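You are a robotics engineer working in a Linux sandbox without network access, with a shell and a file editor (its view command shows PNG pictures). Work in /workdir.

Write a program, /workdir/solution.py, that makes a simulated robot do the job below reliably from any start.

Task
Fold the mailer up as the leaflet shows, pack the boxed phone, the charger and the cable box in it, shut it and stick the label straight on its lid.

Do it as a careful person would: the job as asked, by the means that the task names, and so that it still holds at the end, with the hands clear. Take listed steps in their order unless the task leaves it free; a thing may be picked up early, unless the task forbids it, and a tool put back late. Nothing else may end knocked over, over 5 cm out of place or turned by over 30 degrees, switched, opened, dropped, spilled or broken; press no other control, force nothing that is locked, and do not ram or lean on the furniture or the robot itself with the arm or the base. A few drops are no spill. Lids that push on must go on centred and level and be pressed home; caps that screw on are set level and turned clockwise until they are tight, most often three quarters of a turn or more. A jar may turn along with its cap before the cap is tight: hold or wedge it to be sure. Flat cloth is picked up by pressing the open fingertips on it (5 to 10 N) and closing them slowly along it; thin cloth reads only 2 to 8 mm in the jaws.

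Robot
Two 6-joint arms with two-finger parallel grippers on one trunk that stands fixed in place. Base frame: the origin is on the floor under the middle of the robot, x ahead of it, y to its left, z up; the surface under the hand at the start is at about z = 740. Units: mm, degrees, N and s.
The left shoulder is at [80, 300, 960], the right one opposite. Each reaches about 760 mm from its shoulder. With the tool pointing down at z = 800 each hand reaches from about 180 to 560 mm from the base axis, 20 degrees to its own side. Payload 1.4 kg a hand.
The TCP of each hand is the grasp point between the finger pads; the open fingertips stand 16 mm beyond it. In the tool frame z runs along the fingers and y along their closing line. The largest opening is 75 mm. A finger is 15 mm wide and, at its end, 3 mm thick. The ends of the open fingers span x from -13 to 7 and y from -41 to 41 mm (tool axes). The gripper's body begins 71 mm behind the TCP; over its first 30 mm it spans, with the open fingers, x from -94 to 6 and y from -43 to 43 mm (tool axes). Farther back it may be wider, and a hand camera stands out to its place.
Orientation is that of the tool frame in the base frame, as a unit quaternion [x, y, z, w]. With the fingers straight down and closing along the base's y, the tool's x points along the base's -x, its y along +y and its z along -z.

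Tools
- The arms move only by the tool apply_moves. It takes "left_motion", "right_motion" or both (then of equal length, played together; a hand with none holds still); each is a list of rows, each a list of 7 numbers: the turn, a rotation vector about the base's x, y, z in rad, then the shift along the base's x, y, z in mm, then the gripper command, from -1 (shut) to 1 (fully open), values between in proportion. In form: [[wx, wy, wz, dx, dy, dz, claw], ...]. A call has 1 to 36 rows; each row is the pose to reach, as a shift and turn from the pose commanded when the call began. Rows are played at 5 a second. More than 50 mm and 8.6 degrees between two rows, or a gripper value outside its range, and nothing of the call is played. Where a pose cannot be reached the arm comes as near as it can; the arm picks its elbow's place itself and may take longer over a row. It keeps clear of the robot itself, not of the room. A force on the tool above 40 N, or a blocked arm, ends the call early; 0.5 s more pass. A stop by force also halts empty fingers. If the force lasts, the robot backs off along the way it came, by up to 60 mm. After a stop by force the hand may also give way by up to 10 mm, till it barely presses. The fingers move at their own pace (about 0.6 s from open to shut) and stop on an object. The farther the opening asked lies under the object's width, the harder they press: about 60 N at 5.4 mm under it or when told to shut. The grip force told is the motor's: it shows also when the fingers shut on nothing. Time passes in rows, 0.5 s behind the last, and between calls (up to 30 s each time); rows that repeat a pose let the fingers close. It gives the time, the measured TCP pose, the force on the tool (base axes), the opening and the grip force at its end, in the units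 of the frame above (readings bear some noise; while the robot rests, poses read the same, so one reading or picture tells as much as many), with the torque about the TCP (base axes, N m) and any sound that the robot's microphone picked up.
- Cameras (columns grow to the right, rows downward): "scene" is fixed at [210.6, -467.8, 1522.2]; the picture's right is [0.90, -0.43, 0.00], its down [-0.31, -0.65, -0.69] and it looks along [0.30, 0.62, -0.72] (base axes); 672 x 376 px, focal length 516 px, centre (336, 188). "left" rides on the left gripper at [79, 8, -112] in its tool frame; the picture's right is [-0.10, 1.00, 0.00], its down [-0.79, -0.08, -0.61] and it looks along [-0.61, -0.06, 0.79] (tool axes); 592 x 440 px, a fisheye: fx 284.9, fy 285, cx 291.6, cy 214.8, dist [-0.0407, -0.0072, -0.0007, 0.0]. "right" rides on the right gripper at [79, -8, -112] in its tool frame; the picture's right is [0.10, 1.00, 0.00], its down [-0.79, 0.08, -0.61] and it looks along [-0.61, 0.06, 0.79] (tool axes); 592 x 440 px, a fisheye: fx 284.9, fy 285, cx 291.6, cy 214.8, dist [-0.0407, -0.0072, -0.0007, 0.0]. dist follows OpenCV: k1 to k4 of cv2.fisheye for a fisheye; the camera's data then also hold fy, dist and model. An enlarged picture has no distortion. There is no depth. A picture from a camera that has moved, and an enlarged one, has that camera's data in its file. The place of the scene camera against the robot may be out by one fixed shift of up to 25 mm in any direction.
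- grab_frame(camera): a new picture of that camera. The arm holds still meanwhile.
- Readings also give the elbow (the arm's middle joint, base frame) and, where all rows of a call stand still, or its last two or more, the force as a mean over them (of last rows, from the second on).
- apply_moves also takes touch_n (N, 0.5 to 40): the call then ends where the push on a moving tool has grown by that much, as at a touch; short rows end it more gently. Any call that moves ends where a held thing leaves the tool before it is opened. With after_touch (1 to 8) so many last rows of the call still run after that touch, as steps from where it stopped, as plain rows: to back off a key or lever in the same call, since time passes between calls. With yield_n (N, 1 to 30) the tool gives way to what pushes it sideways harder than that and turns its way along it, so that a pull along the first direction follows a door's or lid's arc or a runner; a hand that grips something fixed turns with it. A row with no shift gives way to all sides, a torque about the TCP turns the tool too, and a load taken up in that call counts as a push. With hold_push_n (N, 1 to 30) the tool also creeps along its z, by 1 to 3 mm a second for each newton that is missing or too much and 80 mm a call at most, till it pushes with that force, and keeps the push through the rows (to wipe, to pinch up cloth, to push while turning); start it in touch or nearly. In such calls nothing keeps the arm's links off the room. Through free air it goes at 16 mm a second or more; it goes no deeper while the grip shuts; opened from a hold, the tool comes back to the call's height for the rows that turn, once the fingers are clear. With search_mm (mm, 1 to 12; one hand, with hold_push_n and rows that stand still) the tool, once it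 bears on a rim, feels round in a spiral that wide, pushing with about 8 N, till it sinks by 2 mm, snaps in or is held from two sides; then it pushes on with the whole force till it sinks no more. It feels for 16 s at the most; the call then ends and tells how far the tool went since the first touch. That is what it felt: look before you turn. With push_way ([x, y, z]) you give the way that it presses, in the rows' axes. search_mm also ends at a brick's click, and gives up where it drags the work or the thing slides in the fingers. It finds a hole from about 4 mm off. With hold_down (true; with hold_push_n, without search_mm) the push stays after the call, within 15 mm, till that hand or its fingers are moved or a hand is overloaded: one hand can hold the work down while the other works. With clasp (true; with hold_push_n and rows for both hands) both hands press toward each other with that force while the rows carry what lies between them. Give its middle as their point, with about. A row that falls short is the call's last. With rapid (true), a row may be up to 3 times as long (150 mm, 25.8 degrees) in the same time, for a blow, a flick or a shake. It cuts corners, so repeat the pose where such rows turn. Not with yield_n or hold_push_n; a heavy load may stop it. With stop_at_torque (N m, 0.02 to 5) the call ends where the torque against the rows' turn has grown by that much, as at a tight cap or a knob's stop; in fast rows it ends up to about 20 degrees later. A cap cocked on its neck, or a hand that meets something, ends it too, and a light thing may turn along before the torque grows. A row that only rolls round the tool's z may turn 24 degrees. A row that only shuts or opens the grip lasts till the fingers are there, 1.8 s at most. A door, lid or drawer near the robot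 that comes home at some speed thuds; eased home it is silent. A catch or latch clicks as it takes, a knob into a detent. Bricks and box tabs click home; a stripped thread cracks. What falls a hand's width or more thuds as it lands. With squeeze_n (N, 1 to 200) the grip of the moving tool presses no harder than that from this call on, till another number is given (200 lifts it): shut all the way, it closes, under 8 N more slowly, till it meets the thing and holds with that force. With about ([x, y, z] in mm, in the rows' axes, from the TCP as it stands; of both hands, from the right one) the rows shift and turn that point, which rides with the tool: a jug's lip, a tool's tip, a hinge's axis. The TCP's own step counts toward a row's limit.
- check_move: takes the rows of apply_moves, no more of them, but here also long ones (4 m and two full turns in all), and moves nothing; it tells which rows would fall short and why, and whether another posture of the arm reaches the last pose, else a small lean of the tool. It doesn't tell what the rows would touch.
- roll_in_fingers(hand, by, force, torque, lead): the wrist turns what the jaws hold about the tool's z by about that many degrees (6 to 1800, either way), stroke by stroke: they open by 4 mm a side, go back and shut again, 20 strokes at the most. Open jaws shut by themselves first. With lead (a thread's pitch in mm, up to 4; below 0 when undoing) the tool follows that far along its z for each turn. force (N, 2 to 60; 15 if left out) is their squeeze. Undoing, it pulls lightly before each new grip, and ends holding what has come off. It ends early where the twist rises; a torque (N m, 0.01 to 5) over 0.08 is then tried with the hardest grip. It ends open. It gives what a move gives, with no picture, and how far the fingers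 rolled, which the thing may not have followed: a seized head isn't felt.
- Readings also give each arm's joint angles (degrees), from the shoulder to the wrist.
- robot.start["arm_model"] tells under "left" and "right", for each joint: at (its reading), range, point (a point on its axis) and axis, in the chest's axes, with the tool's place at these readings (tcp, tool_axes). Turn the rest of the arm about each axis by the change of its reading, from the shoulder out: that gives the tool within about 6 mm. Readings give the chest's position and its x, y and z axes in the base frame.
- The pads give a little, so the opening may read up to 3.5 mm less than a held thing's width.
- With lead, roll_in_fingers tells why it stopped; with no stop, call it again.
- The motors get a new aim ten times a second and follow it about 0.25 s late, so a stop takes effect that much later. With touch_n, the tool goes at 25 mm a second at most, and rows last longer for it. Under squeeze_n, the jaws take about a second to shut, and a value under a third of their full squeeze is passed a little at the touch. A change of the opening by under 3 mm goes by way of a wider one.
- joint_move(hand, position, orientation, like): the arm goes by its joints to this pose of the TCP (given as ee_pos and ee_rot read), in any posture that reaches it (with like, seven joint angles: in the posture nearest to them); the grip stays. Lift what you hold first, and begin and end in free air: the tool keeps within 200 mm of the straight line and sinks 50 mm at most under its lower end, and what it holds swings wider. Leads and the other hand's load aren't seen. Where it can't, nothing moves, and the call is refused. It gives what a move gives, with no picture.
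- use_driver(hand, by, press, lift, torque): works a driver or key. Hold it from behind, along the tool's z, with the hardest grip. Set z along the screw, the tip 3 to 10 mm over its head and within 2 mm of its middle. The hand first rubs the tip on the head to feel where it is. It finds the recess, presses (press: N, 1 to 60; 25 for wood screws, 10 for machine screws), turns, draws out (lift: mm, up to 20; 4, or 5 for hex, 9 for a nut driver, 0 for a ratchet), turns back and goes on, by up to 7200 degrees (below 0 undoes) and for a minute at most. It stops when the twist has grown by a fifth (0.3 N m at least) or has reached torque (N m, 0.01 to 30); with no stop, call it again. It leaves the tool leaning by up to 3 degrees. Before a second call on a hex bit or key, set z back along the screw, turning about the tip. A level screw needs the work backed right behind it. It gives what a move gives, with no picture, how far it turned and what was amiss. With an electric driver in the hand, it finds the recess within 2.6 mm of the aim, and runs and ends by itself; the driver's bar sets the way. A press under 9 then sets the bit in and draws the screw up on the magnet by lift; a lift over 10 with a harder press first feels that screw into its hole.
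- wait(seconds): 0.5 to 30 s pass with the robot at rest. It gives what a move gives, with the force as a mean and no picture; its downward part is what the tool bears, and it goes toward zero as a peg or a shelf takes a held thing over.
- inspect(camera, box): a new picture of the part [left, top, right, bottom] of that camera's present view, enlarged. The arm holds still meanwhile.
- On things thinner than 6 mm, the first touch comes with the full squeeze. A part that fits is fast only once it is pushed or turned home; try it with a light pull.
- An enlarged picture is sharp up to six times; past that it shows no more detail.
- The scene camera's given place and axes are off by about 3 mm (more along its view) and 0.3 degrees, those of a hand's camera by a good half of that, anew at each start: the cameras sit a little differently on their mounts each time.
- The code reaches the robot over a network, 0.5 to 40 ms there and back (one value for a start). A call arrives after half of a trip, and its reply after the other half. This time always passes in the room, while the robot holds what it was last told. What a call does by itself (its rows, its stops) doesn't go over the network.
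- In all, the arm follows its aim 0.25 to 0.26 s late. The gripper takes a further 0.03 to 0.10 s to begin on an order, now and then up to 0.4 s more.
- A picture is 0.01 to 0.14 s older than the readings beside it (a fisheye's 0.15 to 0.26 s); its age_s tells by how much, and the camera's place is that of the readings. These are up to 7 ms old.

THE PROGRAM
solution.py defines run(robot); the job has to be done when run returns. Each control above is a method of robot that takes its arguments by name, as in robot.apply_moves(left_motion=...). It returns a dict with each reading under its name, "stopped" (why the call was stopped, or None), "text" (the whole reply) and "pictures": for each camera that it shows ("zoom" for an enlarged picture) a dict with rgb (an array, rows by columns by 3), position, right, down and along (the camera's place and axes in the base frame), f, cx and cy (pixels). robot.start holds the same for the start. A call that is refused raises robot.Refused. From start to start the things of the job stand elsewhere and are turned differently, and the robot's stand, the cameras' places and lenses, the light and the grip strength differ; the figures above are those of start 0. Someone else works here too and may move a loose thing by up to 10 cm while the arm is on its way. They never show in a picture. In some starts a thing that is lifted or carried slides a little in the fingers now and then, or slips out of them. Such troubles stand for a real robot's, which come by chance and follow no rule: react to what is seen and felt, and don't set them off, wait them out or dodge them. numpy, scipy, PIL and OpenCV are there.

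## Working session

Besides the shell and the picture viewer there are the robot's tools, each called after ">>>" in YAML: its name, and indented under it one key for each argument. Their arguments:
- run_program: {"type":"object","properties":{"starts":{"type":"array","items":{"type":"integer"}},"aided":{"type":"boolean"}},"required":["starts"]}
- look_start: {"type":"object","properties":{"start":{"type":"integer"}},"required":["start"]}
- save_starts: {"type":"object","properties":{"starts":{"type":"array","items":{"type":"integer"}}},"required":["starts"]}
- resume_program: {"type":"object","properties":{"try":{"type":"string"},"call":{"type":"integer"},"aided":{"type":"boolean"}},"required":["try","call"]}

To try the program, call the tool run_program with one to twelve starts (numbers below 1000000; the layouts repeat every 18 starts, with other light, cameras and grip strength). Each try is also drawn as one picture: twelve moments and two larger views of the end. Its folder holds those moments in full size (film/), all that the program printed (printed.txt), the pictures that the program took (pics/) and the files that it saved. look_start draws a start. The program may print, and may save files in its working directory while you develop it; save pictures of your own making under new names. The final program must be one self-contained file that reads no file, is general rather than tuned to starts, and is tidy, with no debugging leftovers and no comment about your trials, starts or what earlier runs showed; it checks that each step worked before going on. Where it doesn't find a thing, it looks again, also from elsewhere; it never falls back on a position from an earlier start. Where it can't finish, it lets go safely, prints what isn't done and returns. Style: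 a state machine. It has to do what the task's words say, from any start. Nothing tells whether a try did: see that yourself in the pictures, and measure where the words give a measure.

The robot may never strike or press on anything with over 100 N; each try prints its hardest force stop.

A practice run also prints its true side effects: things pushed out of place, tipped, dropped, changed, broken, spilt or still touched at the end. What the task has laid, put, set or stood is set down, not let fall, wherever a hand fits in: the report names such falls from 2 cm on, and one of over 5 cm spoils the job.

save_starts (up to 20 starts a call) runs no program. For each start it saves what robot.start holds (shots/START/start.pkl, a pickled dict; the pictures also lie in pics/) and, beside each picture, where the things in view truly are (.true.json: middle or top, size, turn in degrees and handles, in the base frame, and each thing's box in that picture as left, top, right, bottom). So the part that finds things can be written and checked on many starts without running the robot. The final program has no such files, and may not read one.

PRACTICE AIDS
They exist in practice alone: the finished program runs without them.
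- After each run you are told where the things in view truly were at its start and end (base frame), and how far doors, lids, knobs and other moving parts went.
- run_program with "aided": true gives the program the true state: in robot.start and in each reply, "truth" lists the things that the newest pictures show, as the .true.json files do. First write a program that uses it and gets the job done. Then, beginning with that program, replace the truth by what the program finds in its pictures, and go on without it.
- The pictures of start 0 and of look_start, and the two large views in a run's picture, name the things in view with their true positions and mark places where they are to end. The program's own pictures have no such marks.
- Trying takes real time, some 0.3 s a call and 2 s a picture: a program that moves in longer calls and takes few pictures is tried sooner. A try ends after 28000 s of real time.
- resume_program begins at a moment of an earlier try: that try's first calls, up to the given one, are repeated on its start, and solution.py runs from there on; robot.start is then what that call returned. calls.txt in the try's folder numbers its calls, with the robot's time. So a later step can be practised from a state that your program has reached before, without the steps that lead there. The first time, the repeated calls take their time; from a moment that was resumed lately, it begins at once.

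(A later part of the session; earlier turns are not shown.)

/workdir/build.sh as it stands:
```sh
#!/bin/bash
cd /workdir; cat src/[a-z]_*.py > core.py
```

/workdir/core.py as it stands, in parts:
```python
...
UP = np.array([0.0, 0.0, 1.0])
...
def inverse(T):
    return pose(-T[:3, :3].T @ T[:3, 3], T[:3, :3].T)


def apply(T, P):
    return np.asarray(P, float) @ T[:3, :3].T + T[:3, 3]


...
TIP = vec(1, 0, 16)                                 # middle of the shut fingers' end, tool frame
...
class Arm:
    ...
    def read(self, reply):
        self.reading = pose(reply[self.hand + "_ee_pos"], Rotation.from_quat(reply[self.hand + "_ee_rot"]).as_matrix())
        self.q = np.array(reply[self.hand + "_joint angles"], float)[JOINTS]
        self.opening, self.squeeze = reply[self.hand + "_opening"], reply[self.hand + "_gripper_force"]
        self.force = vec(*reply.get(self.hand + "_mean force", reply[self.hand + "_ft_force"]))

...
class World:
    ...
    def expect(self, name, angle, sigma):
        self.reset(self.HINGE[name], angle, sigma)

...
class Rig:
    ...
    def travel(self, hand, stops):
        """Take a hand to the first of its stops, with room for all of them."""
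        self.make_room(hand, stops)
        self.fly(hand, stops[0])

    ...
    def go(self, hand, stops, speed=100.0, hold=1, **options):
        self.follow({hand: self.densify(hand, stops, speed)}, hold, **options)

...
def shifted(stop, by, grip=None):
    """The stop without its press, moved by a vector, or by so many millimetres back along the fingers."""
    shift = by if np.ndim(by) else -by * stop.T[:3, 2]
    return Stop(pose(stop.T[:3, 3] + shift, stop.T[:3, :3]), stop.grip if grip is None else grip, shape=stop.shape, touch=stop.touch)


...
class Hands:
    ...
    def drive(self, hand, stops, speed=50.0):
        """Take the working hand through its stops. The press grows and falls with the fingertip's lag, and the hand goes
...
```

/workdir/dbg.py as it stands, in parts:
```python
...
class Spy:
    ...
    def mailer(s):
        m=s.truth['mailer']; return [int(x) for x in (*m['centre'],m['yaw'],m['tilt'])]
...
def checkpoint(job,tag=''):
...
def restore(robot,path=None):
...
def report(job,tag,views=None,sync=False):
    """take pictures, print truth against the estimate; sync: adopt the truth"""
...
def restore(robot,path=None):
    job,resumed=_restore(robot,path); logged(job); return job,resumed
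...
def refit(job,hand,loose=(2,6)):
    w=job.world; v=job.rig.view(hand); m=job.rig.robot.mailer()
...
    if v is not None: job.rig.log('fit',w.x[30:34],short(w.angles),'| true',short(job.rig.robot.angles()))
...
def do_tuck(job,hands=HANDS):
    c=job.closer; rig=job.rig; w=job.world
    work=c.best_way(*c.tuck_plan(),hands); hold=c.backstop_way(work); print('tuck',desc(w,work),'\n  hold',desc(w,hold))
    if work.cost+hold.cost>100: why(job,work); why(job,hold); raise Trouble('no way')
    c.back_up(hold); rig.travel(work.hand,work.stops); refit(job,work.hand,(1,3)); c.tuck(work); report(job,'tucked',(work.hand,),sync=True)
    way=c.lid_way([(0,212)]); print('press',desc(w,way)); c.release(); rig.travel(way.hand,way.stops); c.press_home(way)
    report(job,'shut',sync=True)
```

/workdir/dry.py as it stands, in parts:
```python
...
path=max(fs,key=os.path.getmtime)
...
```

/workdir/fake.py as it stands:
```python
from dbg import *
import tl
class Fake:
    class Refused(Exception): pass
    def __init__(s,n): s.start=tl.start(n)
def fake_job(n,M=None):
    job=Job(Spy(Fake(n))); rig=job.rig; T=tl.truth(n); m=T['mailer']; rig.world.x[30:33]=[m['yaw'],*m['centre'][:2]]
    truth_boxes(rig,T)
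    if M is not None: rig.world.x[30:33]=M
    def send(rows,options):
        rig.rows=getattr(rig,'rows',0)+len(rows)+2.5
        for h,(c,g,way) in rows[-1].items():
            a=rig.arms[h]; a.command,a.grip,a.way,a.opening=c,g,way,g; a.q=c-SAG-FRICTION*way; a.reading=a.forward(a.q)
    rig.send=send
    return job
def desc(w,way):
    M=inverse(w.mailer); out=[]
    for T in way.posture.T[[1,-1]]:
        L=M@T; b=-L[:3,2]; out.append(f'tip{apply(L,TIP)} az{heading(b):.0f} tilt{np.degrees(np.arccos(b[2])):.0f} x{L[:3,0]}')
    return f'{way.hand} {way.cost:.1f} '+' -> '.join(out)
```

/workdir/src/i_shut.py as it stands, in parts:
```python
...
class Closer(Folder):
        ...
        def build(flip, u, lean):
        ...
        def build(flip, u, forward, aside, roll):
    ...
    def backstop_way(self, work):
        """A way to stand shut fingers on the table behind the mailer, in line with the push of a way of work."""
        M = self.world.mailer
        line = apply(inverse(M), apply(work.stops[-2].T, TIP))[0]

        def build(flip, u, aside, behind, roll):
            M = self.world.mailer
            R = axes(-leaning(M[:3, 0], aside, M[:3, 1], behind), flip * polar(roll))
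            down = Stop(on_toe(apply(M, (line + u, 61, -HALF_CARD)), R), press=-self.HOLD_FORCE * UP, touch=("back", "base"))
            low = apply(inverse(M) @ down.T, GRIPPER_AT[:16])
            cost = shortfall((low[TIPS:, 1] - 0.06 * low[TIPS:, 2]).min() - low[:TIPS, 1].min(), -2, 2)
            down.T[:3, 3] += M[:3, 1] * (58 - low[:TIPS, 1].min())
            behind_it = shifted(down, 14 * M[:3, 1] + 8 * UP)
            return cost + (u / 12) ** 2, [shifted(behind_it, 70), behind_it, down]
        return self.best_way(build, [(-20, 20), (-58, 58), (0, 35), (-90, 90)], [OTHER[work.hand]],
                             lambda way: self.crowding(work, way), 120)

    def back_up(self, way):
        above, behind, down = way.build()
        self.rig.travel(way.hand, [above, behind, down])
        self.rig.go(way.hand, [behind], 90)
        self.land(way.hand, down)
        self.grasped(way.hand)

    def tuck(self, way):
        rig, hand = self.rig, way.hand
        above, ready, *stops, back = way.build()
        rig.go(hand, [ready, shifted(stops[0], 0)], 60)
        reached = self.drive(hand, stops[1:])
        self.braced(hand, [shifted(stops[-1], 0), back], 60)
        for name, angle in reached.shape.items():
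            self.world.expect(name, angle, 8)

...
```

```bash
cd /workdir && cat src/e_rig.py src/c_room.py
```

```text
# ---------------------------------------------------------------- moving and looking

class Trouble(Exception):
    """A step did not go as planned."""


class Stop:
    """A pose on a hand's way, with the opening of its fingers and the force and torque (N mm) at their tip.
    shape gives the hinge angles that will have changed by then, touch the panels and things that it may touch."""

    def __init__(self, T, grip=0.0, press=(0, 0, 0), shape=None, touch=(), torque=(0, 0, 0)):
        self.T, self.grip, self.shape, self.touch = T, grip, shape or {}, touch
        self.press, self.torque = vec(*press), vec(*torque)

    @property
    def load(self):
        """What the press and the torque do, in N m, over a radian of turn and a degree's worth of shift."""
        return np.concatenate([self.torque, np.degrees(self.press)]) / 1000


def tip_at(p, R, tip=TIP):
    """Tool pose with orientation R that puts the tool point tip at p."""
    return pose(p - R @ tip, R)


class Rig:
    """Moves the hands to true poses, making up for the joints' offsets and friction, and takes the pictures."""

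    def __init__(self, robot):
        self.robot = robot
        self.arms = {hand: Arm(robot.start, hand) for hand in HANDS}
        self.world = World(self.arms)
        self.goal = {hand: None for hand in HANDS}
        self.heard = ""
        self.busy = set()                                   # hands that hold or press something
        self.boxes = {"crossbar": CROSSBAR}                 # what stands about: its pose and half size
        self.rng = np.random.default_rng(0)

    def here(self, hand):
        return self.goal[hand] or Stop(self.world.tool(hand), self.arms[hand].grip)

    def posture(self, hand, stops=None):
        stops = stops or [Stop(self.world.tool(hand), self.arms[hand].opening)]
        return Posture(self.arms[hand], self.arms[hand].solve(np.array([s.T for s in stops])), [s.grip for s in stops])

    def commanded(self, hand, stops):
        """The postures that the robot is told to take for these stops. It keeps these clear of itself, not the true ones."""
        return Posture(self.arms[hand], np.array([self.aim(hand, stop)[1] for stop in stops]), [stop.grip for stop in stops])

    def aim(self, hand, stop):
        """True joint angles at a stop, and their command: less the offsets, plus what the weight and the press take."""
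        arm = self.arms[hand]
        q = arm.solve(stop.T)
        torque = stop.load @ arm.jacobian(q, apply(stop.T, TIP)) if stop.load.any() else 0
        return q, q - self.world.offset(hand) + SAG + np.degrees(torque / STIFFNESS)

    def rate(self, hand, stops, clouds):
        """Cost of a way for a hand, by its margins to the joints' limits and to all but the other arm; its posture.
        clouds keeps the mailer's shapes from one call to the next."""
        posture = self.posture(hand, stops)
        cost = shortfall(self.arms[hand].margin(posture.q - self.world.offset(hand)), 3, 15)
        cost += PROHIBITIVE * (np.abs(np.diff(posture.q, axis=0)) > 100).any()
        if cost >= PROHIBITIVE:
            return cost + 3 * PROHIBITIVE, posture
        cost += shortfall(posture.from_table(self.world.table), 4, 10)
        for name, box in self.boxes.items():
            clear = [name not in stop.touch for stop in stops]
            if any(clear):
                cost += shortfall(posture.from_box(*box)[clear], 6, 25)
        if cost >= PROHIBITIVE:
            return cost + PROHIBITIVE, posture
        gaps = []
        for k, stop in enumerate(stops):
            key = tuple(sorted(stop.shape.items())), tuple(stop.touch)
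            if key not in clouds:
                clouds[key] = card_cloud(self.world.frames(**stop.shape), stop.touch)
            gaps.append(posture.from_cloud(clouds[key], slice(k, k + 1)))
        return cost + shortfall(gaps, -3, 10), posture

    def make_room(self, hand, stops):
        """Take the other hand aside if it is in the way of these stops, unless it is at work."""
        other = OTHER[hand]
        if other not in self.busy and self.posture(hand, stops).from_arm(self.posture(other)).min() < 25:
            self.park(other)

    def park(self, hand):
        self.fly(hand, Stop(pose((320, 290 * SIDE[hand], 930), DOWN), self.arms[hand].grip))

    def travel(self, hand, stops):
        """Take a hand to the first of its stops, with room for all of them."""
        self.make_room(hand, stops)
        self.fly(hand, stops[0])

    def fly(self, hand, stop, speed=260.0):
        """Take a hand through free air to a stop, round whatever is in the way."""
        arm, other = self.arms[hand], self.posture(OTHER[hand])
        told = Posture(self.arms[OTHER[hand]], self.arms[OTHER[hand]].command, other.opening[0])
        cloud, offset = card_cloud(self.world.frames()), self.world.offset(hand)
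        start, goal, opening = arm.solve(self.here(hand).T), arm.solve(stop.T), max(stop.grip, arm.grip)
        if np.abs(goal - start).max() < 0.2 and stop.grip == arm.grip:
            return

        def room(q):
            posture = Posture(arm, q, opening)
            gaps = [posture.from_box(*box) for box in self.boxes.values()]
            gaps += [posture.from_arm(other), Posture(arm, q - offset, opening).from_arm(told) - 20]
            return np.array([*gaps, posture.from_table(self.world.table, True), posture.from_cloud(cloud)]), posture
        at_ends, ends = room(np.array([start, goal]))

        def between(a, b, step):
            P = Posture(arm, np.array([a, (a + b) / 2, b]), opening).points
            length = np.linalg.norm(np.diff(P, axis=0), axis=-1).sum(0).max()
            return np.linspace(a, b, int(max(length / step, np.abs(b - a).max() / 7)) + 2)[1:]

        def free(a, b):
            q = between(a, b, 14)
            for part in (q[1::4], np.delete(q, np.s_[1::4], 0)):
                if len(part):
                    gaps, posture = room(part)
                    away = np.linalg.norm(posture.T[:, None, :3, 3] - ends.T[:, :3, 3], axis=-1)
                    if (gaps < np.minimum((at_ends[:, None] - 2 + 0.15 * away).min(-1), 22)).any():
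                        return False
            return True
        low, high = np.maximum(arm.low, (-90, -60, 30, -90, 20, -120)) + offset + 4, np.minimum(arm.high, 160) + offset - 4
        path = find_path(start, goal, free, low, high, self.rng)
        if path is None:
            raise Trouble(f"there is no free way for the {hand} hand")
        q = np.concatenate([between(a, b, speed / 5) for a, b in zip([start] + path, path)])
        self.follow({hand: [Stop(T, stop.grip) for T in arm.forward(q)]})
        if arm.checks < 4:
            arm.checks += 1
            arm.command = arm.command + (arm.q + SAG + FRICTION * arm.way - arm.command) / arm.checks

    def densify(self, hand, stops, speed):
        """The stops joined by straight lines of the fingertip, in steps of one row."""
        rows, last = [], self.here(hand)
        for stop in stops:
            A, B = last.T @ pose(TIP), stop.T @ pose(TIP)
            distance, angle = gap(A, B)
            needs = distance * 5 / speed, angle / 7, abs(stop.grip - last.grip) / 20, np.linalg.norm(stop.press - last.press) / 2.6
            count = max(1, int(np.ceil(max(needs) - 0.05)))
            for f in np.arange(1, count + 1) / count:
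                rows.append(Stop(blend(A, B, f) @ pose(-TIP), last.grip + (stop.grip - last.grip) * f,
                                 last.press + (stop.press - last.press) * f, torque=last.torque + (stop.torque - last.torque) * f))
            last = stop
        return rows

    def commands(self, hand, rows):
        """Joint commands for the rows: ahead of the wanted angles by the friction, and by what the press takes."""
        arm, offset = self.arms[hand], self.world.offset(hand)
        way, q, out = arm.way.copy(), self.world.true_joints(hand, arm.q, arm.way), []
        if self.goal[hand] is not None and self.goal[hand].load.any():
            q = arm.solve(self.goal[hand].T)
        turned_at = q.copy()
        for row in rows:
            q, command = self.aim(hand, row)
            if arm.margin(q - offset) < -2:
                raise Trouble(f"the {hand} arm cannot reach {row.T[:3, 3].round()}")
            moving = np.abs(q - turned_at) > 0.12
            way = np.where(moving, np.sign(q - turned_at), way)
            turned_at = np.where(moving, q, turned_at)
            out.append((np.clip(command + (FRICTION + LASH) * way, arm.low + 0.3, arm.high - 0.3), row.grip, way))
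        return out

    def move(self, speed=150.0, hold=1, **stops):
        """Take each hand named through its stops, at speed mm a second."""
        self.follow({hand: self.densify(hand, way, speed) for hand, way in stops.items()}, hold)

    def go(self, hand, stops, speed=100.0, hold=1, **options):
        self.follow({hand: self.densify(hand, stops, speed)}, hold, **options)

    def follow(self, rows, hold=1, **options):
        plans = {hand: self.commands(hand, rows[hand]) for hand in rows}
        for hand in rows:
            self.goal[hand] = rows[hand][-1]
        self.play(plans, hold, **options)

    def give(self, hand):
        """How far the joints give, in degrees, under a newton at the fingertip; how far the tip goes for a degree."""
        arm = self.arms[hand]
        J = arm.jacobian(arm.q, apply(arm.reading, TIP))[3:]
        return np.degrees(np.degrees(J.T) / 1000 / STIFFNESS[:, None]), J

    def felt(self, hand):
        """The force with which the fingertip presses, from how far the joints trail their command."""
        arm, doubt = self.arms[hand], vec(0.15, 0.35, 0.35, 0.25, 0.2, 0.2)
        trail = arm.command - arm.q - SAG - FRICTION * arm.way
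        return np.linalg.lstsq(self.give(hand)[0] / doubt[:, None], trail / doubt, rcond=None)[0]

    def force_for(self, hand, shift):
        """The force that moves the fingertip so far."""
        give, J = self.give(hand)
        return np.linalg.solve(J @ give + 0.3 * np.eye(3), shift)

    def settle(self, hand, tolerance=1.2, tries=4):
        """Creep, joint by joint, until the fingertip is where the last move aimed it. Returns how far off it stays."""
        arm, goal = self.arms[hand], self.goal[hand].T
        for attempt in range(tries + 1):
            now = self.world.tool(hand)
            error = np.concatenate([turn_of(goal[:3, :3] @ now[:3, :3].T), apply(goal, TIP) - apply(now, TIP)])
            if np.linalg.norm(error[3:]) < tolerance or attempt == tries:
                return np.linalg.norm(error[3:])
            weights = vec(0.5, 0.5, 0.5, 1, 1, 1)
            J = arm.jacobian(arm.q, apply(now, TIP)) * weights[:, None]
            best = None
            for flips in itertools.product((1, -1), repeat=6):
                way = np.where(arm.way == 0, 1, arm.way) * flips
                step, miss = nnls(np.vstack([J * way, 0.3 * np.eye(6)]), np.concatenate([error * weights, np.zeros(6)]))
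                cost = miss + 0.5 * FRICTION @ (np.array(flips) < 0)
                if best is None or cost < best[0]:
                    best = cost, step * way
            step = np.where(np.abs(best[1]) > 0.02, best[1], 0)
            way = np.where(step == 0, arm.way, np.sign(step))
            command = np.where(way == arm.way, arm.command, arm.q + SAG + FRICTION * way) + step
            self.play({hand: [(command, arm.grip, way)]}, 1)

    def play(self, plans, hold=1, **options):
        """Send joint commands (angles, opening, way of each joint) as rows of poses, split where a row is too long."""
        length = max(map(len, plans.values())) + hold
        plans = {hand: plan + plan[-1:] * (length - len(plan)) for hand, plan in plans.items()}
        last = {hand: self.arms[hand].command for hand in plans}
        rows = []
        for k in range(length):
            count = 1
            for hand, plan in plans.items():
                distance, angle = gap(self.arms[hand].forward(last[hand]), self.arms[hand].forward(plan[k][0]))
                count = max(count, int(max(distance / 47, angle / 8.1)) + 1)
            for f in np.arange(1, count + 1) / count:
                rows.append({hand: (last[hand] + (plan[k][0] - last[hand]) * f, *plan[k][1:]) for hand, plan in plans.items()})
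            last = {hand: plan[k][0] for hand, plan in plans.items()}
        for first in range(0, len(rows), 36):
            self.send(rows[first:first + 36], options)

    def send(self, rows, options):
        motions = {}
        for hand in rows[0]:
            arm = self.arms[hand]
            start = arm.forward(arm.command)
            motions[hand + "_motion"] = []
            for row in rows:
                T = arm.forward(row[hand][0])
                step = [*np.radians(turn_of(T[:3, :3] @ start[:3, :3].T)), *(T[:3, 3] - start[:3, 3])]
                motions[hand + "_motion"].append([float(x) for x in (*step, np.clip(row[hand][1] / 37.5 - 1, -1, 1))])
        reply = self.robot.apply_moves(**motions, **options)
        self.take(reply)
        missed, goals = [float(mm) for mm in re.findall(r"short by ([\d.]+) mm", reply["text"])], dict(self.goal)
        short = max(missed, default=0) > 15
        for hand, (command, grip, way) in rows[-1].items():
            arm = self.arms[hand]
            arm.command, arm.grip, arm.way, arm.checks = command, grip, way, 0 if missed else arm.checks
            if reply["stopped"] or short:
                arm.command, arm.checks, self.goal[hand] = arm.q + (not reply["stopped"]) * (SAG + FRICTION * way), 0, None
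        if "left the tool" in (reply["stopped"] or "") and not any(self.arms[hand].load for hand in rows[0]):
            left = rows[min(int(re.search(r"row (\d+)", reply["stopped"])[1]), len(rows)) - 1:]
            self.goal = goals
            self.play({hand: [row[hand] for row in left] for hand in rows[0]}, 0, **options)
        elif reply["stopped"] or short:
            raise Trouble(f"the move was stopped: {reply['stopped'] or 'out of reach'}")

    def take(self, reply):
        for hand, arm in self.arms.items():
            before = arm.q
            arm.read(reply)
            if np.abs(arm.q - before).max() > 0.25:
                self.world.drift(hand, np.linalg.norm(arm.q - before))
        self.heard += " ".join(line for line in reply["text"].splitlines() if "sound" in line or "heard" in line)

    def view(self, camera, pic=None):
        """A picture of a camera, with the places of both grippers and arms as that camera's own data have them."""
        pic = pic or self.robot.grab_frame(camera=camera)["pictures"][camera]
        world = self.world
        if camera == "scene":
            D = inverse(twist(world.x[World.SCENE], pic["position"]))
        else:
            D = self.arms[camera].reading @ inverse(world.tool(camera))
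        hands = [(D @ world.tool(hand), self.arms[hand].opening) for hand in HANDS]
        balls = [(apply(D, centre), radius) for hand in HANDS if hand != camera
                 for centre, radius in zip(self.posture(hand).balls[0], BALL_SIZE)]
        if camera == "scene":
            return View(camera, pic, hands, balls)
        arm = self.arms[camera]
        view = View(camera, pic, hands, balls, arm.q.copy(), arm.way.copy())
        if arm.opening < 0.4 and camera not in self.busy and len(world.tip_marks[camera]) < 9:
            world.tip_marks[camera] += [mark for mark in [view.tip_mark(arm.reading)] if mark is not None]
        return view

    def close_up(self, centre, radius):
        """An enlarged picture of the scene camera round a point."""
        pic = self.robot.start["pictures"]["scene"]
        height, width = pic["rgb"].shape[:2]
        half = min(pic["f"] * radius / np.linalg.norm(centre - pic["position"]), height / 2) * vec(width / height, 1)
        middle = np.clip(project(centre, pic)[0], half, vec(width, height) - half)
        reply = self.robot.inspect(camera="scene", box=[int(x) for x in (*(middle - half), *(middle + half))])
        return self.view("scene", reply["pictures"]["zoom"])

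# ---------------------------------------------------------------- keeping clear

DEPTHS = vec(0, 25, 56, 73, 87)                     # along a finger, from its end
HEELS = vec(-5, -28, -57, -94, -94)                 # tool x of its sloping edge there
THICKNESS = vec(1.8, 5.5, 18, 26, 26)
CORNERS = vec(*itertools.product((-1, 1), (-1, 0, 1), (-1, 1)))
CROSSBAR = pose((0, 0, 861)), vec(156, 460, 35)


def box_distance(P, centre, half):
    d = np.abs(P - centre) - half
    return np.sqrt((np.maximum(d, 0) ** 2).sum(-1)) + np.minimum(d.max(-1), 0)


def gripper_distance(P, opening):
    """Distance of points, given in the tool frame, from the gripper; below 0 within it."""
    x, y, z = P[..., 0], np.abs(P[..., 1]), P[..., 2]
    depth, across = 16 - z, y - opening / 2
    sideways = np.maximum(x - 7, 0.72 * (np.interp(depth, DEPTHS, HEELS) - x))
    outward = np.maximum(-across, 0.95 * (across - np.interp(depth, DEPTHS, THICKNESS)))
    lengthwise = np.maximum(-depth, depth - 87)
    parts = [(sideways, outward, lengthwise), (np.abs(x + 43.5) - 50.5, y - 46, np.abs(z + 84) - 18),
             (np.hypot(x + 44, y) - 31, np.abs(z + 150) - 50, -99), (np.abs(x - 45) - 50, y - 20, np.abs(z + 112) - 16)]
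    best = np.inf
    for a, b, c in parts:
        outside = np.sqrt(np.maximum(a, 0) ** 2 + np.maximum(b, 0) ** 2 + np.maximum(c, 0) ** 2)
        best = np.minimum(best, outside + np.minimum(np.maximum(np.maximum(a, b), c), 0))
    return best


def gripper_points():
    """Points on the gripper, fingertips first, and how far each moves along y for a millimetre of opening."""
    rows = []
    for depth in (0, 20, 38, 56, 73, 87):
        heel, thick = np.interp(depth, DEPTHS, HEELS), np.interp(depth, DEPTHS, THICKNESS)
        rows += [(x, s * thick, 16 - depth, s / 2) for s in (1, -1) for x in np.linspace(heel, 7, 2 + depth // 30)]
    rows += [(x, y, z, 0) for x in (-94, -44, 7) for y in (-46, 0, 46) for z in (-66, -101)]
    rows += [(x, y, z, 0) for x in (35, 65, 95) for y in (-20, 20) for z in (-96, -128)]
    rows = np.array(rows, float)
    return rows[:, :3], np.outer(rows[:, 3], (0, 1, 0))


GRIPPER_AT, GRIPPER_OPENS = gripper_points()
TIPS = 4
# Balls round the arm: the joint that each rides behind, its place from that joint with the arm upright, its radius.
BALLS = [(1, 0, 0, 90, 45), (1, 0, 0, 180, 42), (2, 0, 0, 0, 52), (2, -60, 0, 55, 50), (2, -60, 0, 120, 36),
         (2, -60, 0, 180, 36), (3, 0, 0, 0, 44), (3, -35, 0, 35, 38), (3, 0, 0, 74, 42), (3, -45, 0, 74, 36),
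         (3, -75, 0, 74, 36)]
BALL_JOINT, BALL_AT, BALL_SIZE = np.array(BALLS)[:, 0], np.array(BALLS, float)[:, 1:4], vec(*np.array(BALLS)[:, 4], 36)


def card_points(step=8.0):
    """Points all over each panel, in the middle of the card."""
    points = {}
    for name, panel in PANELS.items():
        poly = panel["poly"]
        grid = np.mgrid[poly[:, 0].min():poly[:, 0].max():step, poly[:, 1].min():poly[:, 1].max():step].reshape(2, -1).T
        rim = [np.linspace(a, b, int(np.linalg.norm(b - a) / 6) + 1, endpoint=False) for a, b in zip(poly, np.roll(poly, -1, 0))]
        P = np.concatenate([grid[inside(poly, grid)], *rim])
        points[name] = np.column_stack([P, np.zeros(len(P))])
    return points


CARD_POINTS = card_points()


def card_cloud(frames, skip=()):
    return np.concatenate([apply(frames[name], CARD_POINTS[name]) for name in NAMES if name not in skip] or [np.zeros((1, 3))])


class Posture:
    """An arm and its gripper at a series of true joint angles."""

    def __init__(self, arm, q, opening):
        self.arm, self.q = arm, np.atleast_2d(q)
        self.opening = np.broadcast_to(np.asarray(opening, float), len(self.q))[:, None]
        self.T, joints, turns = arm.chain(self.q)
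        self.points = self.outward(GRIPPER_AT + GRIPPER_OPENS * self.opening[..., None])
        if arm.load:
            self.points = np.concatenate([self.points, self.outward(apply(arm.load[0], CORNERS * arm.load[1])[None])], 1)
        balls = joints[:, BALL_JOINT] + np.einsum("nkij,kj->nki", turns[:, BALL_JOINT], BALL_AT)
        self.balls = np.concatenate([balls, self.outward(vec(-44, 0, -130)[None, None])], 1)

    def beginning(self, count):
        return Posture(self.arm, self.q[:count], self.opening[:count, 0]) if count else self

    def outward(self, P):
        return P @ self.T[:, :3, :3].transpose(0, 2, 1) + self.T[:, None, :3, 3]

    def distance(self, P, pick=slice(None)):
        """From the gripper, at each pose, to each of the points."""
        P = (P - self.T[pick, None, :3, 3]) @ self.T[pick, :3, :3]
        gaps = gripper_distance(P, self.opening[pick])
        if self.arm.load:
            T, half = self.arm.load
            return np.minimum(gaps, box_distance((P - T[:3, 3]) @ T[:3, :3], 0, half))
        return gaps

    def from_box(self, T, half):
        def distance(P):
            return box_distance((P - T[:3, 3]) @ T[:3, :3], 0, half)
        return np.minimum(distance(self.points).min(1), (distance(self.balls) - BALL_SIZE).min(1))

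    def from_table(self, z, tips=False):
        return np.minimum(self.points[:, 0 if tips else TIPS:, 2].min(1), (self.balls[..., 2] - BALL_SIZE).min(1)) - z

    def from_cloud(self, P, pick=slice(None)):
        balls = np.linalg.norm(self.balls[pick, 6:, None] - P[::7], axis=-1).min(2) - BALL_SIZE[6:]
        return np.minimum(self.distance(P, pick).min(1), balls.min(1)) - HALF_CARD

    def from_arm(self, other):
        gaps = (np.linalg.norm(self.balls[:, :, None] - other.balls[:, None], axis=-1) - BALL_SIZE - BALL_SIZE[:, None]).min((1, 2))
        for a, b in ((self, other), (other, self)):
            gaps = np.minimum(gaps, np.minimum(a.distance(b.points).min(1), (a.distance(b.balls) - BALL_SIZE).min(1)))
        return gaps


def shortfall(value, least, good):
    """Cost of a margin: nothing from good on, growing below that, prohibitive under least."""
    value = np.min(value)
    return 4 * (max(good - value, 0) / (good - least)) ** 2 + (PROHIBITIVE + least - value if value < least else 0)


PROHIBITIVE = 100.0


def search(cost, bounds, rng, count, rival=np.inf):
    """Random search within bounds, narrowed round the best finds unless these are far worse than a rival's cost.
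    cost(x) gives a cost and a result; the best such pair is returned."""
    low, high = np.array(bounds, float).T
    found = []
    for spread, keep in ((None, 0), (0.18, 6), (0.09, 4), (0.04, 2)):
        if spread is None:
            tried = rng.uniform(low, high, (count, len(low)))
        elif found[0][0] > rival + 2 * PROHIBITIVE:
            break
        else:
            seeds = np.array([x for _, _, x in found[:keep]])
            tried = seeds[rng.integers(keep, size=count // 2)] + rng.normal(size=(count // 2, len(low))) * spread * (high - low)
        found += [(*cost(x), x) for x in np.clip(tried, low, high)]
        found.sort(key=lambda item: item[0])
    return found[0][:2]


def find_path(start, goal, free, low, high, rng):
    """Joint angles to pass through from start to goal, by two growing trees. free(a, b) tests a straight piece."""
    if free(start, goal):
        return [goal]
    trees = [[(start, None)], [(goal, None)]]
    for attempt in range(600):
        grown, other = trees[attempt % 2], trees[1 - attempt % 2]
        aim = np.clip(start + (goal - start) * rng.uniform() + rng.normal(size=6) * vec(20, 20, 20, 25, 25, 35), low, high)
        near = min(grown, key=lambda node: np.linalg.norm(node[0] - aim))
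        aim = near[0] + (aim - near[0]) * min(1, rng.uniform(10, 40) / np.linalg.norm(aim - near[0]))
        if not free(near[0], aim):
            continue
        grown.append((aim, near))
        link = min(other, key=lambda node: np.linalg.norm(node[0] - aim))
        if free(aim, link[0]):
            halves = []
            for node in (grown[-1], link):
                halves.append([])
                while node:
                    halves[-1].append(node[0])
                    node = node[1]
            first, second = halves[::-1] if attempt % 2 else halves
            path, k = first[::-1] + second, 0
            while k < len(path) - 2:
                if free(path[k], path[k + 2]):
                    del path[k + 1]
                else:
                    k += 1
            return path[1:]
    return None
```

```bash
cd /workdir && cat dbg.py
```

```text
from core import *
import core, pickle, json, os, glob, time
np.set_printoptions(precision=1,suppress=True,linewidth=170)
TN={'front wall':'front','back wall':'back','lid':'lid','tuck flap':'flap'}
for n,e in (('right','R'),('left','L')):
    TN.update({f'{n} front ear':'front ear'+e,f'{n} back ear':'back ear'+e,f'{n} lid wing':'wing'+e,f'{n} outer wall':'outer'+e,f'{n} wall top':'top'+e,f'{n} inner wall':'inner'+e})
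def draw(pic,frames,scale=1):
    im=cv2.resize(pic['rgb'][...,::-1],None,fx=scale,fy=scale,interpolation=cv2.INTER_CUBIC)
    _,Q,X,kind=visible_edges(frames,pic['position'])
    for p,k in zip(project(Q,pic),kind):
        if np.abs(p).max()<2000: cv2.circle(im,(int((p[0]+.5)*scale*4-2),int((p[1]+.5)*scale*4-2)),3,[(0,0,255),(0,255,0),(255,0,0)][k],-1,cv2.LINE_AA,2)
    return im
class Spy:
    """wraps robot: keeps the newest truth, counts calls"""
    def __init__(s,robot,n=0,start=None):
        s.r=robot; s.start=start or robot.start; s.Refused=robot.Refused; s.truth={}; s.fresh={}; s.n=n; s.note(robot.start); s.last=robot.start
    def note(s,r):
        t=r.get('truth')
        if t is None: return
        if isinstance(t,dict): t=t['things']
        s.fresh={x['name']:x for x in t}; s.truth.update(s.fresh)
    def __getattr__(s,k):
        f=getattr(s.r,k)
        def g(**kw):
            r=f(**kw); s.n+=1; s.note(r)
            if 'clock' in r: s.last=r
            if r.get('stopped'): print('STOPPED',s.n,r['stopped'])
            ex=[l for l in r['text'].splitlines() if not l.startswith(('left_','right_','left joints','right joints','chest','clock','taken','stops so far','stopped in')) and 'times; it has' not in l]
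            if ex and k in('apply_moves','wait'): print('TEXT',s.n,ex)
            return r
        return g
    def angles(s,fresh=True): return {TN[n[7:]]:round(t['now']) for n,t in (s.fresh if fresh else s.truth).items() if n[7:] in TN}
    def mailer(s):
        m=s.truth['mailer']; return [int(x) for x in (*m['centre'],m['yaw'],m['tilt'])]
def tip(rig,h): return apply(inverse(rig.world.mailer),apply(rig.world.tool(h),TIP))
def lean(az,tilt,roll=0): return yaw_turn(az)@turn([0,-tilt,0])@yaw_turn(roll)@DOWN
def short(A): return ' '.join(f"{k.replace('front ear','fe').replace('back ear','be')}={v:.0f}" for k,v in A.items() if abs(v)>1.5)
SKIP=('shapes','send','line','log','robot','rig','world','arms','eyes','folder','packer','closer','labeller')
def parts(job): return {'job':job,'rig':job.rig,'world':job.rig.world,**job.rig.arms,**{k:v for k,v in vars(job).items() if k in('eyes','folder','packer','closer','labeller')}}
def checkpoint(job,tag=''):
    r=job.rig.robot; os.makedirs('/workdir/ck',exist_ok=True)
    rep=job.rig.robot.wait(seconds=0.5); job.rig.take(rep)
    def ok(v):
        try: pickle.dumps(v); return True
        except Exception: return False
    st={n:{k:v for k,v in vars(o).items() if k not in SKIP and ok(v)} for n,o in parts(job).items()}
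    key=np.array([rep['clock'],*rep['left_ee_pos'],*rep['right_ee_pos']])
    start={k:v for k,v in r.start.items() if k!='pictures'}; start['pictures']={c:{**p,'rgb':p['rgb'] if c=='scene' else None} for c,p in r.start['pictures'].items()}
    pickle.dump((st,r.n,r.truth,start),open('/workdir/ck/'+'_'.join(f'{x:.2f}' for x in key)+'.pkl','wb')); print(f'== CK {tag} call {r.n} t={rep["clock"]:.0f} cpu={time.process_time():.0f}')
def restore(robot,path=None):
    s=robot.start
    if path is None:
        if s['clock']<0.01: return Job(Spy(robot)),False
        key=np.array([s['clock'],*s['left_ee_pos'],*s['right_ee_pos']])
        fs=glob.glob('/workdir/ck/*.pkl'); d=[np.abs(np.array([float(x) for x in os.path.basename(f)[:-4].split('_')])-key).sum() for f in fs]
        path=fs[int(np.argmin(d))]
        if min(d)>2: print('restore mismatch',min(d))
    st,n,truth,start=pickle.load(open(path,'rb'))
    spy=Spy(robot,n,start); spy.truth={**truth,**spy.truth}; job=Job(spy)
    for name,o in parts(job).items(): vars(o).update(st.get(name,{}))
    return job,True
def truth_boxes(rig,T=None):
    T=T or rig.robot.truth
    for n,k in (('boxed phone','phone'),('charger','charger'),('cable box','cable box')):
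        t=T[n]; rig.boxes[k]=pose(t['centre'],yaw_turn(t['yaw'])),vec(*t['size'])/2
    t=T['label']; L=pose([*t['centre'][:2],740+40],yaw_turn(t['yaw']))
    rig.boxes['feeder']=L@pose((0,29,0)),vec(60,71,40)
    far=card_cloud(panel_frames(rig.world.mailer,{}))[:,0].max()
    rig.boxes['leaflet']=pose(vec(far+25,0,740),turn([0,-50,0]))@pose((200,0,-10)),vec(200,300,10)
def calibrate(job):
    rig=job.rig; robot=rig.robot; w=rig.world
    m=robot.truth['mailer']; w.x[30:33]=[m['yaw'],*m['centre'][:2]]
    vs=[rig.view(c,robot.start['pictures'][c]) for c in ('left','right','scene')]
    for v in vs: w.aim(v,8 if v.camera!='scene' else 2)
    v=vs[2]; w.x[27:30]=cross(np.radians(v.rest[:3]),w.mailer[:3,3]-v.raw['position']); v.rest[:]=0
    f,s=w.fit(vs,(12,8,5,3,2,2))
    c=apply(w.mailer,(0,30,0))*[1,1,0]+[10,0,0]
    for tilt,roll,p in ((25,50,(0,120,860)),(20,-40,(-40,110,850)),(30,0,(20,90,840))):
        rig.move(200,**{h:[Stop(pose(c+vec(*p)*[1,SIDE[h],1],lean(-35*SIDE[h],tilt,roll*SIDE[h])),0)] for h in HANDS})
        vs=[rig.view(c) for c in HANDS]
        for v in vs: w.aim(v,3)
        f,s=w.fit(vs)
    print('cal',f.sum(),s.sum(),w.x[30:34],robot.mailer())
    truth_boxes(rig)
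NV=[0]
def report(job,tag,views=None,sync=False):
    """take pictures, print truth against the estimate; sync: adopt the truth"""
    rig=job.rig; r=rig.robot; w=rig.world; A={}; vs=[]
    for c in views or ('scene',):
        vs.append(rig.close_up(apply(w.mailer,(0,30,50)),150) if c=='scene' else rig.view(c)); A.update(r.angles())
    print(f'{tag} #{r.n} true: {short(A)} {r.mailer()} L{tip(rig,"left")} R{tip(rig,"right")}')
    for v in vs: v.maps=v.colour=None
    NV[0]+=1; pickle.dump((w.x.copy(),w.P.copy(),vs,r.angles(False),A,r.mailer(),r.start['arm_model']),open(f'look_{r.n:03d}.pkl','wb'))
    if sync:
        for k,v in A.items(): w.expect(k,v,1)
        m=r.mailer()
        if abs(m[0]-w.x[31])>5 or abs(m[1]-w.x[32])>5 or abs(wrap(m[3]-w.x[30]))>2: print('  mailer moved',w.x[30:33])
    return A
Stop.torque=np.zeros(3)
def logged(job):
    """one line per move into log.txt"""
    rig=job.rig; r=rig.robot; w=rig.world; out=open('log.txt','w',buffering=1)
    def line(hands):
        M=inverse(w.mailer); fr=sys._getframe(2); names=[]
        while fr and fr.f_code.co_name!='run':
            if fr.f_code.co_name not in('send','play','follow','go','move','take'): names.append(fr.f_code.co_name)
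            fr=fr.f_back
        s=f'{r.n} t{r.last.get("clock",0):.0f} {"<".join(names[:2])}'
        for h in HANDS:
            a=rig.arms[h]; g=rig.goal[h]
            if h in hands or (g is not None and g.load.any()):
                t=tip(rig,h); e=t-apply(M,apply(g.T,TIP)) if g is not None else vec(0,0,0)
                s+=f' {h[0].upper()}{t} e{e} felt{(M[:3,:3]@rig.felt(h)).round().astype(int)} F{np.linalg.norm(a.force):.0f}'
                if a.opening>0.3: s+=f' o{a.opening:.1f}/{r.last.get(h+"_gripper_force",0):.0f}'
        out.write(' '.join((s+f' | {short(r.angles())} m{r.mailer()[:2]}{r.mailer()[3:]}').split()).replace('[ ','[')+'\n')
    real=rig.send
    def send(rows,options):
        try: real(rows,options)
        finally: line(rows[0])
    rig.send=send; rig.log=lambda *a:out.write(' '.join(map(str,a))+'\n'); rig.line=lambda:line(())
import sys
_restore=restore
def restore(robot,path=None):
    job,resumed=_restore(robot,path); logged(job); return job,resumed
def snap(w,v,tag):
    if v is not None: cv2.imwrite(f'fit_{tag}.png',draw(w.pic(v),w.frames(),2))
def desc(w,way):
    M=inverse(w.mailer); out=[]
    for T in way.posture.T[[1,-1]]:
        L=M@T; b=-L[:3,2]; out.append(f'tip{apply(L,TIP).round()} az{heading(b):.0f} tilt{np.degrees(np.arccos(b[2])):.0f} x{L[:3,0]}')
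    return ' '.join((f'{way.hand} {way.cost:.1f} '+' -> '.join(out)).split())
def refit(job,hand,loose=(2,6)):
    w=job.world; v=job.rig.view(hand); m=job.rig.robot.mailer()
    if 'mailer' in job.rig.robot.fresh and not getattr(job,'dry',0) and np.hypot(m[0]-w.x[31],m[1]-w.x[32])>12: print('  SYNC mailer',m,w.x[30:33]); w.x[30:33]=m[3],m[0],m[1]
    w.loosen(*loose); w.fit([v]); snap(w,v,job.rig.robot.n)
    if v is not None: job.rig.log('fit',w.x[30:34],short(w.angles),'| true',short(job.rig.robot.angles()))
def do_push(job,name,plans,sec,keep=False,hands=HANDS):
    f=job.folder; rig=job.rig; w=job.world
    c,work,hold=min((f.two_handed(*f.push_plan(name,*p),hands) for p in plans),key=lambda r:r[0])
    if c>=100:
        for p in plans:
            for h in hands: why(job,f.best_way(*f.push_plan(name,*p),[h]))
        raise Trouble('no way')
    print(name,round(c,1),desc(w,work),'\n  hold',desc(w,hold).split('->')[1])
    f.hold(hold); rig.travel(work.hand,work.stops); refit(job,work.hand,(1,3)); f.push(work,name,sec)
    if not keep: f.release()
    return work
def why(job,way):
    rig=job.rig; w=job.world; P=way.posture; a=rig.arms[way.hand]; q=P.q-w.offset(way.hand)
    print('   ',desc(w,way)); print('    margin',a.margin(q).round(),'worst q',q[np.argmin(a.margin(q))].round(),'table',P.from_table(w.table).min().round(),{n:int(P.from_box(*b).min()) for n,b in rig.boxes.items() if P.from_box(*b).min()<25})
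    out=[]
    for k,s in enumerate(way.stops):
        g={n:P.from_cloud(apply(w.frames(**s.shape)[n],CARD_POINTS[n]),slice(k,k+1))[0] for n in NAMES if n not in s.touch}; n=min(g,key=g.get); out.append(f'{n}:{g[n]:.0f}')
    print('    card',*out)

def do_roll(job,e):
    f=job.folder; rig=job.rig; w=job.world; h={'L':'left','R':'right'}[e]
    work=f.best_way(*f.roll_plan(e),[h]); hold=f.best_way(*f.pinch_plan(e),[OTHER[h]],lambda way:f.crowding(work,way),30)
    print('roll',e,desc(w,work),'\n  hold',desc(w,hold).split('->')[0],f.crowding(work,hold))
    if work.cost+hold.cost>100: why(job,work); why(job,hold); raise Trouble('no way')
    rig.travel(hold.hand,hold.stops); refit(job,hold.hand,(1,3)); f.pinch(hold)
    rig.travel(h,work.stops); refit(job,h,(1,3)); f.roll(work,e); f.release()

def do_side(job,e,steps='fbnr',to=None):
    f=job.folder; rig=job.rig; w=job.world; h={'L':'left','R':'right'}[e]; s=SIGN[e]
    if to:
        keep=w.x[30:33].copy(); w.x[30:33]=to; roll=f.best_way(*f.roll_plan(e),[h]); hold=f.best_way(*f.pinch_plan(e),[OTHER[h]],lambda way:f.crowding(roll,way),30); print(f.crowding(roll,hold)); w.x[30:33]=keep
        rig.travel(hold.hand,hold.build()); refit(job,hold.hand,(1,3)); f.pinch(hold); f.slide(*to)
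    if f.holding: hold=Way(f.holding,None,[rig.here(f.holding)],rig.posture(f.holding,[rig.here(f.holding)]*2),0); roll=f.best_way(*f.roll_plan(e),[h],lambda way:f.crowding(way,hold))
    else: roll=f.best_way(*f.roll_plan(e),[h]); hold=f.best_way(*f.pinch_plan(e),[OTHER[h]],lambda way:f.crowding(roll,way),30)
    print('roll',e,desc(w,roll),'\n  hold',desc(w,hold).split('->')[0],f.crowding(roll,hold))
    if roll.cost+hold.cost>100: why(job,roll); why(job,hold); raise Trouble('no way')
    if not f.holding: rig.travel(hold.hand,hold.stops); refit(job,hold.hand,(1,3)); f.pinch(hold)
    def push(name,plans,sec):
        way=min((f.best_way(*f.push_plan(name,*p),[h],lambda way:f.crowding(way,hold),150) for p in plans),key=lambda way:way.cost)
        print(name,desc(w,way),f.crowding(way,hold))
        if way.cost>100: why(job,way); raise Trouble('no way')
        rig.travel(h,way.stops); refit(job,h,(1,3)); f.push(way,name,sec); report(job,name,(h,),sync=True)
    n='back ear'+e
    if 'b' in steps: push(n,[(n,((146.3*s,72),(146.3*s,90)),146,16,None,None,8)],6)
    n='front ear'+e
    if 'f' in steps: push(n,[(n,((146.3*s,-72),(146.3*s,-95)),146,16),(n,((128*s,-108),(138*s,-108)),146,22)],6)
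    if 'n' in steps: push('back',[('back',((93*s,90),(93*s,108)),93,14)],1)
    if 'f' in steps: checkpoint(job,'ears')
    if 'r' in steps:
        rig.travel(h,roll.stops); refit(job,h,(1,3)); f.roll(roll,e); f.release()
def do_wings(job):
    c=job.closer; rig=job.rig; w=job.world
    for e,h,bend in (('L','left',None),('R','right',106)):
        n='wing'+e; work=c.best_way(*c.wing_plan(e),[h],None,100); hold=c.best_way(*c.clamp_plan(bend),[OTHER[h]],lambda way:c.crowding(work,way.beginning(3)),40)
        print(n,desc(w,work),'\n  hold',desc(w,hold),c.crowding(work,hold.beginning(3)))
        if work.cost+hold.cost>100: why(job,work); why(job,hold); raise Trouble('no way')
        rig.travel(hold.hand,hold.stops[:3]); refit(job,hold.hand,(1,3)); c.pinch(hold)
        rig.travel(h,work.build()); refit(job,h,(1,3)); c.push(work,n,6); report(job,n,(h,),sync=True)
        if bend: c.bend(hold,2)
        else: c.release()
    report(job,'flap',sync=True)
def do_tuck(job,hands=HANDS):
    c=job.closer; rig=job.rig; w=job.world
    work=c.best_way(*c.tuck_plan(),hands); hold=c.backstop_way(work); print('tuck',desc(w,work),'\n  hold',desc(w,hold))
    if work.cost+hold.cost>100: why(job,work); why(job,hold); raise Trouble('no way')
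    c.back_up(hold); rig.travel(work.hand,work.stops); refit(job,work.hand,(1,3)); c.tuck(work); report(job,'tucked',(work.hand,),sync=True)
    way=c.lid_way([(0,212)]); print('press',desc(w,way)); c.release(); rig.travel(way.hand,way.stops); c.press_home(way)
    report(job,'shut',sync=True)
```

```bash
cd /workdir && python - <<'E'
import re
p='src/i_shut.py'; s=open(p).read()
s=s.replace('''        line = apply(inverse(M), apply(work.stops[-2].T, TIP))[0]
''','''        line, shape = apply(inverse(M), apply(work.stops[-2].T, TIP))[0], work.stops[4].shape
''')
s=s.replace('''R), press=-self.HOLD_FORCE * UP, touch=("back", "base"))''','''R), 0, -self.HOLD_FORCE * UP, shape, ("back", "base"))''')
s=s.replace('''    def tuck(self, way):
        rig, hand = self.rig, way.hand
        above, ready, *stops, back = way.build()
        rig.go(hand, [ready, shifted(stops[0], 0)], 60)
        reached = self.drive(hand, stops[1:])
        self.braced''','''    def draw_lid(self, way):
        """Draw the lid forward and keep it there, which leaves room behind the mailer."""
        above, ready, *stops = way.build()[:5]
        self.rig.go(way.hand, [ready, shifted(stops[0], 0)], 60)
        for name, angle in self.drive(way.hand, stops[1:]).shape.items():
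            self.world.expect(name, angle, 8)
        self.rig.busy.add(way.hand)

    def tuck(self, way, stops):
        hand, (*stops, back) = way.hand, stops
        reached = self.drive(hand, stops)
        self.rig.busy.discard(hand)
        self.braced''')
open(p,'w').write(s)
p='dbg.py'; s=open(p).read()
s=s.replace("c.back_up(hold); rig.travel(work.hand,work.stops); refit(job,work.hand,(1,3)); c.tuck(work);","rig.travel(work.hand,work.stops); refit(job,work.hand,(1,3)); rest=work.build()[5:]; c.draw_lid(work); report(job,'drawn',(work.hand,)); c.back_up(hold); c.tuck(work,rest);")
open(p,'w').write(s)
E
cat > solution.py <<'E'
import sys; sys.path.insert(0,'/workdir')
from dbg import *
def run(robot):
    job,resumed=restore(robot); rig=job.rig; w=rig.world; f=job.folder; p=job.packer; robot=rig.robot
    w.x[30:33]=-87,395,-12
    do_tuck(job); checkpoint(job,'shut')
E
./build.sh && python dry.py 074_start10 356 2>&1 | tail -12 | cut -c1-200
```

```text
tuck left 1.0 tip[ -8. 90. 197.] az-180 tilt33 x[-0.8 -0. -0.6] -> tip[-19. -79. 105.] az-142 tilt44 x[-0.8 0.3 -0.5] 
  hold right 2.9 tip[ 6. 78. 8.] az10 tilt54 x[ 0.2 -1. -0. ] -> tip[ 6. 64. -0.] az10 tilt54 x[ 0.2 -1. -0. ]
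drawn
tucked
press left 0.2 tip[ 0. -23. 95.] az-95 tilt4 x[-0.1 -1. -0.1] -> tip[ 0. -30. 61.] az-95 tilt4 x[-0.1 -1. -0.1]
shut
dry ok 5.190718427
```

>>> resume_program:
  try: "074_start10"
  call: 356
  aided: true

```text
start 10: the program ran to its end; ended at 745 s after 26 calls; force stops 0; side effects: none; picture: runs/075_start10/film.png
truly, at the start (base frame, mm): mailer middle [359.0, -2.0, 741.0], turned -91.0 degrees; boxed phone middle [293.0, 288.0, 750.0], turned -84.0 degrees; mailer inside top [363.0, -2.0, 743.0], turned -91.0 degrees; charger middle [450.0, 286.0, 753.0], turned 91.0 degrees; cable box middle [505.0, 185.0, 749.0], turned 11.0 degrees; label middle [465.0, -295.0, 815.0], turned -103.0 degrees; mailer right outer wall middle [357.0, -128.0, 741.0], turned to -0.0 degrees (shut 90.0, open 0.0); mailer left inner wall middle [363.0, 190.0, 741.0], turned to 0.0 degrees (shut 90.0, open 0.0); mailer right front ear middle [272.0, -118.0, 741.0], turned to -0.0 degrees (shut 90.0, open 0.0); mailer right wall top middle [357.0, -160.0, 741.0], turned to 0.0 degrees (shut 90.0, open 0.0); mailer left wall top middle [362.0, 157.0, 741.0], turned to 0.0 degrees (shut 90.0, open 0.0); mailer front wall middle [273.0, 0.0, 741.0], turned to 0.0 degrees (shut 90.0, open 0.0); mailer right inner wall middle [356.0, -193.0, 741.0], turned to 0.0 degrees (shut 90.0, open 0.0); mailer left outer wall middle [362.0, 124.0, 741.0], turned to -0.0 degrees (shut 90.0, open 0.0); mailer left front ear middle [276.0, 118.0, 741.0], turned to -0.0 degrees (shut 90.0, open 0.0); mailer right back ear middle [443.0, -121.0, 741.0], turned to 0.0 degrees (shut 90.0, open 0.0)
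truly, at the end (base frame, mm): mailer middle [395.0, -12.0, 741.0], turned -90.0 degrees; boxed phone middle [400.0, -11.0, 753.0], turned 178.0 degrees; mailer inside top [399.0, -12.0, 743.0], turned -90.0 degrees; charger middle [476.0, 319.0, 753.0], turned 99.0 degrees; cable box middle [406.0, -44.0, 772.0], turned 0.0 degrees; label middle [465.0, -295.0, 815.0], turned -103.0 degrees; mailer back wall middle [452.0, -12.0, 771.0], turned to 91.3 degrees (shut 90.0, open 0.0); mailer right wall top middle [395.0, -105.0, 801.0], turned to 80.3 degrees (shut 90.0, open 0.0); mailer right lid wing middle [393.0, -97.0, 817.0], turned to 91.2 degrees (shut 90.0, open 0.0); mailer right inner wall middle [395.0, -101.0, 773.0], turned to 98.9 degrees (shut 90.0, open 0.0); mailer right outer wall middle [395.0, -108.0, 771.0], turned to 89.6 degrees (shut 90.0, open 0.0); mailer lid middle [406.0, -12.0, 834.0], turned to 52.0 degrees (shut 90.0, open 0.0); mailer tuck flap middle [336.0, -12.0, 862.0], turned to 47.4 degrees (shut 90.0, open 0.0); mailer right front ear middle [362.0, -105.0, 771.0], turned to 89.5 degrees (shut 90.0, open 0.0); mailer left lid wing middle [392.0, 73.0, 817.0], turned to 88.9 degrees (shut 90.0, open 0.0); mailer front wall middle [336.0, -12.0, 771.0], turned to 87.1 degrees (shut 90.0, open 0.0)
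truly, parts that move: mailer right outer wall turns from 90 (shut) to 0 (open) degrees: -0 at the start, -0 to 89.6 on the way, 89.6 at the end; mailer left inner wall turns from 90 (shut) to 0 (open) degrees: 0 at the start, 0 to 96.5 on the way, 96.5 at the end; mailer right front ear turns from 90 (shut) to 0 (open) degrees: -0 at the start, -0 to 89.5 on the way, 89.5 at the end; mailer right wall top turns from 90 (shut) to 0 (open) degrees: 0 at the start, 0 to 80.3 on the way, 80.3 at the end; mailer left wall top turns from 90 (shut) to 0 (open) degrees: 0 at the start, 0 to 82.8 on the way, 82.6 at the end; mailer front wall turns from 90 (shut) to 0 (open) degrees: 0 at the start, 0 to 87.1 on the way, 87.1 at the end; mailer right inner wall turns from 90 (shut) to 0 (open) degrees: 0 at the start, 0 to 99 on the way, 98.9 at the end; mailer left outer wall turns from 90 (shut) to 0 (open) degrees: -0 at the start, -0 to 89.5 on the way, 89.5 at the end
tuck left 1.0 tip[ -8. 90. 197.] az-180 tilt33 x[-0.8 -0. -0.6] -> tip[-19. -79. 105.] az-142 tilt44 x[-0.8 0.3 -0.5] 
  hold right 2.9 tip[ 6. 78. 8.] az10 tilt54 x[ 0.2 -1. -0. ] -> tip[ 6. 64. -0.] az10 tilt54 x[ 0.2 -1. -0. ]
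drawn #362 true: flap=78 wingR=91 lid=21 wingL=89 topR=80 topL=83 outerR=90 innerR=99 feR=90 front=87 [395, -12, 741, -87, 0] L[ -3.9  -2.  166.2] R[133.3  33.4 161.2]
tucked #374 true: back=88 front=87 innerR=99 flap=62 lid=22 outerR=90 topR=80 beL=90 feL=90 innerL=96 [403, -11, 741, -88, 0] L[-19.  -75.3 107.3] R[ 6.  66.8 -6.5]
  mailer moved [-88.5 393.1 -15. ]
press left 0.2 tip[ 2. 27. 150.] az-146 tilt9 x[-0.9 0.5 -0.1] -> tip[ 2. -37. 61.] az-146 tilt9 x[-0.9 0.5 -0.1]
shut #381 true: back=91 topR=80 wingR=91 innerR=99 outerR=90 lid=52 flap=47 feR=90 wingL=89 front=87 [395, -12, 741, -90, 0] L[  4.5  28.7 179. ] R[62.6 76.4 46.2]
== CK shut call 382 t=745 cpu=6
```

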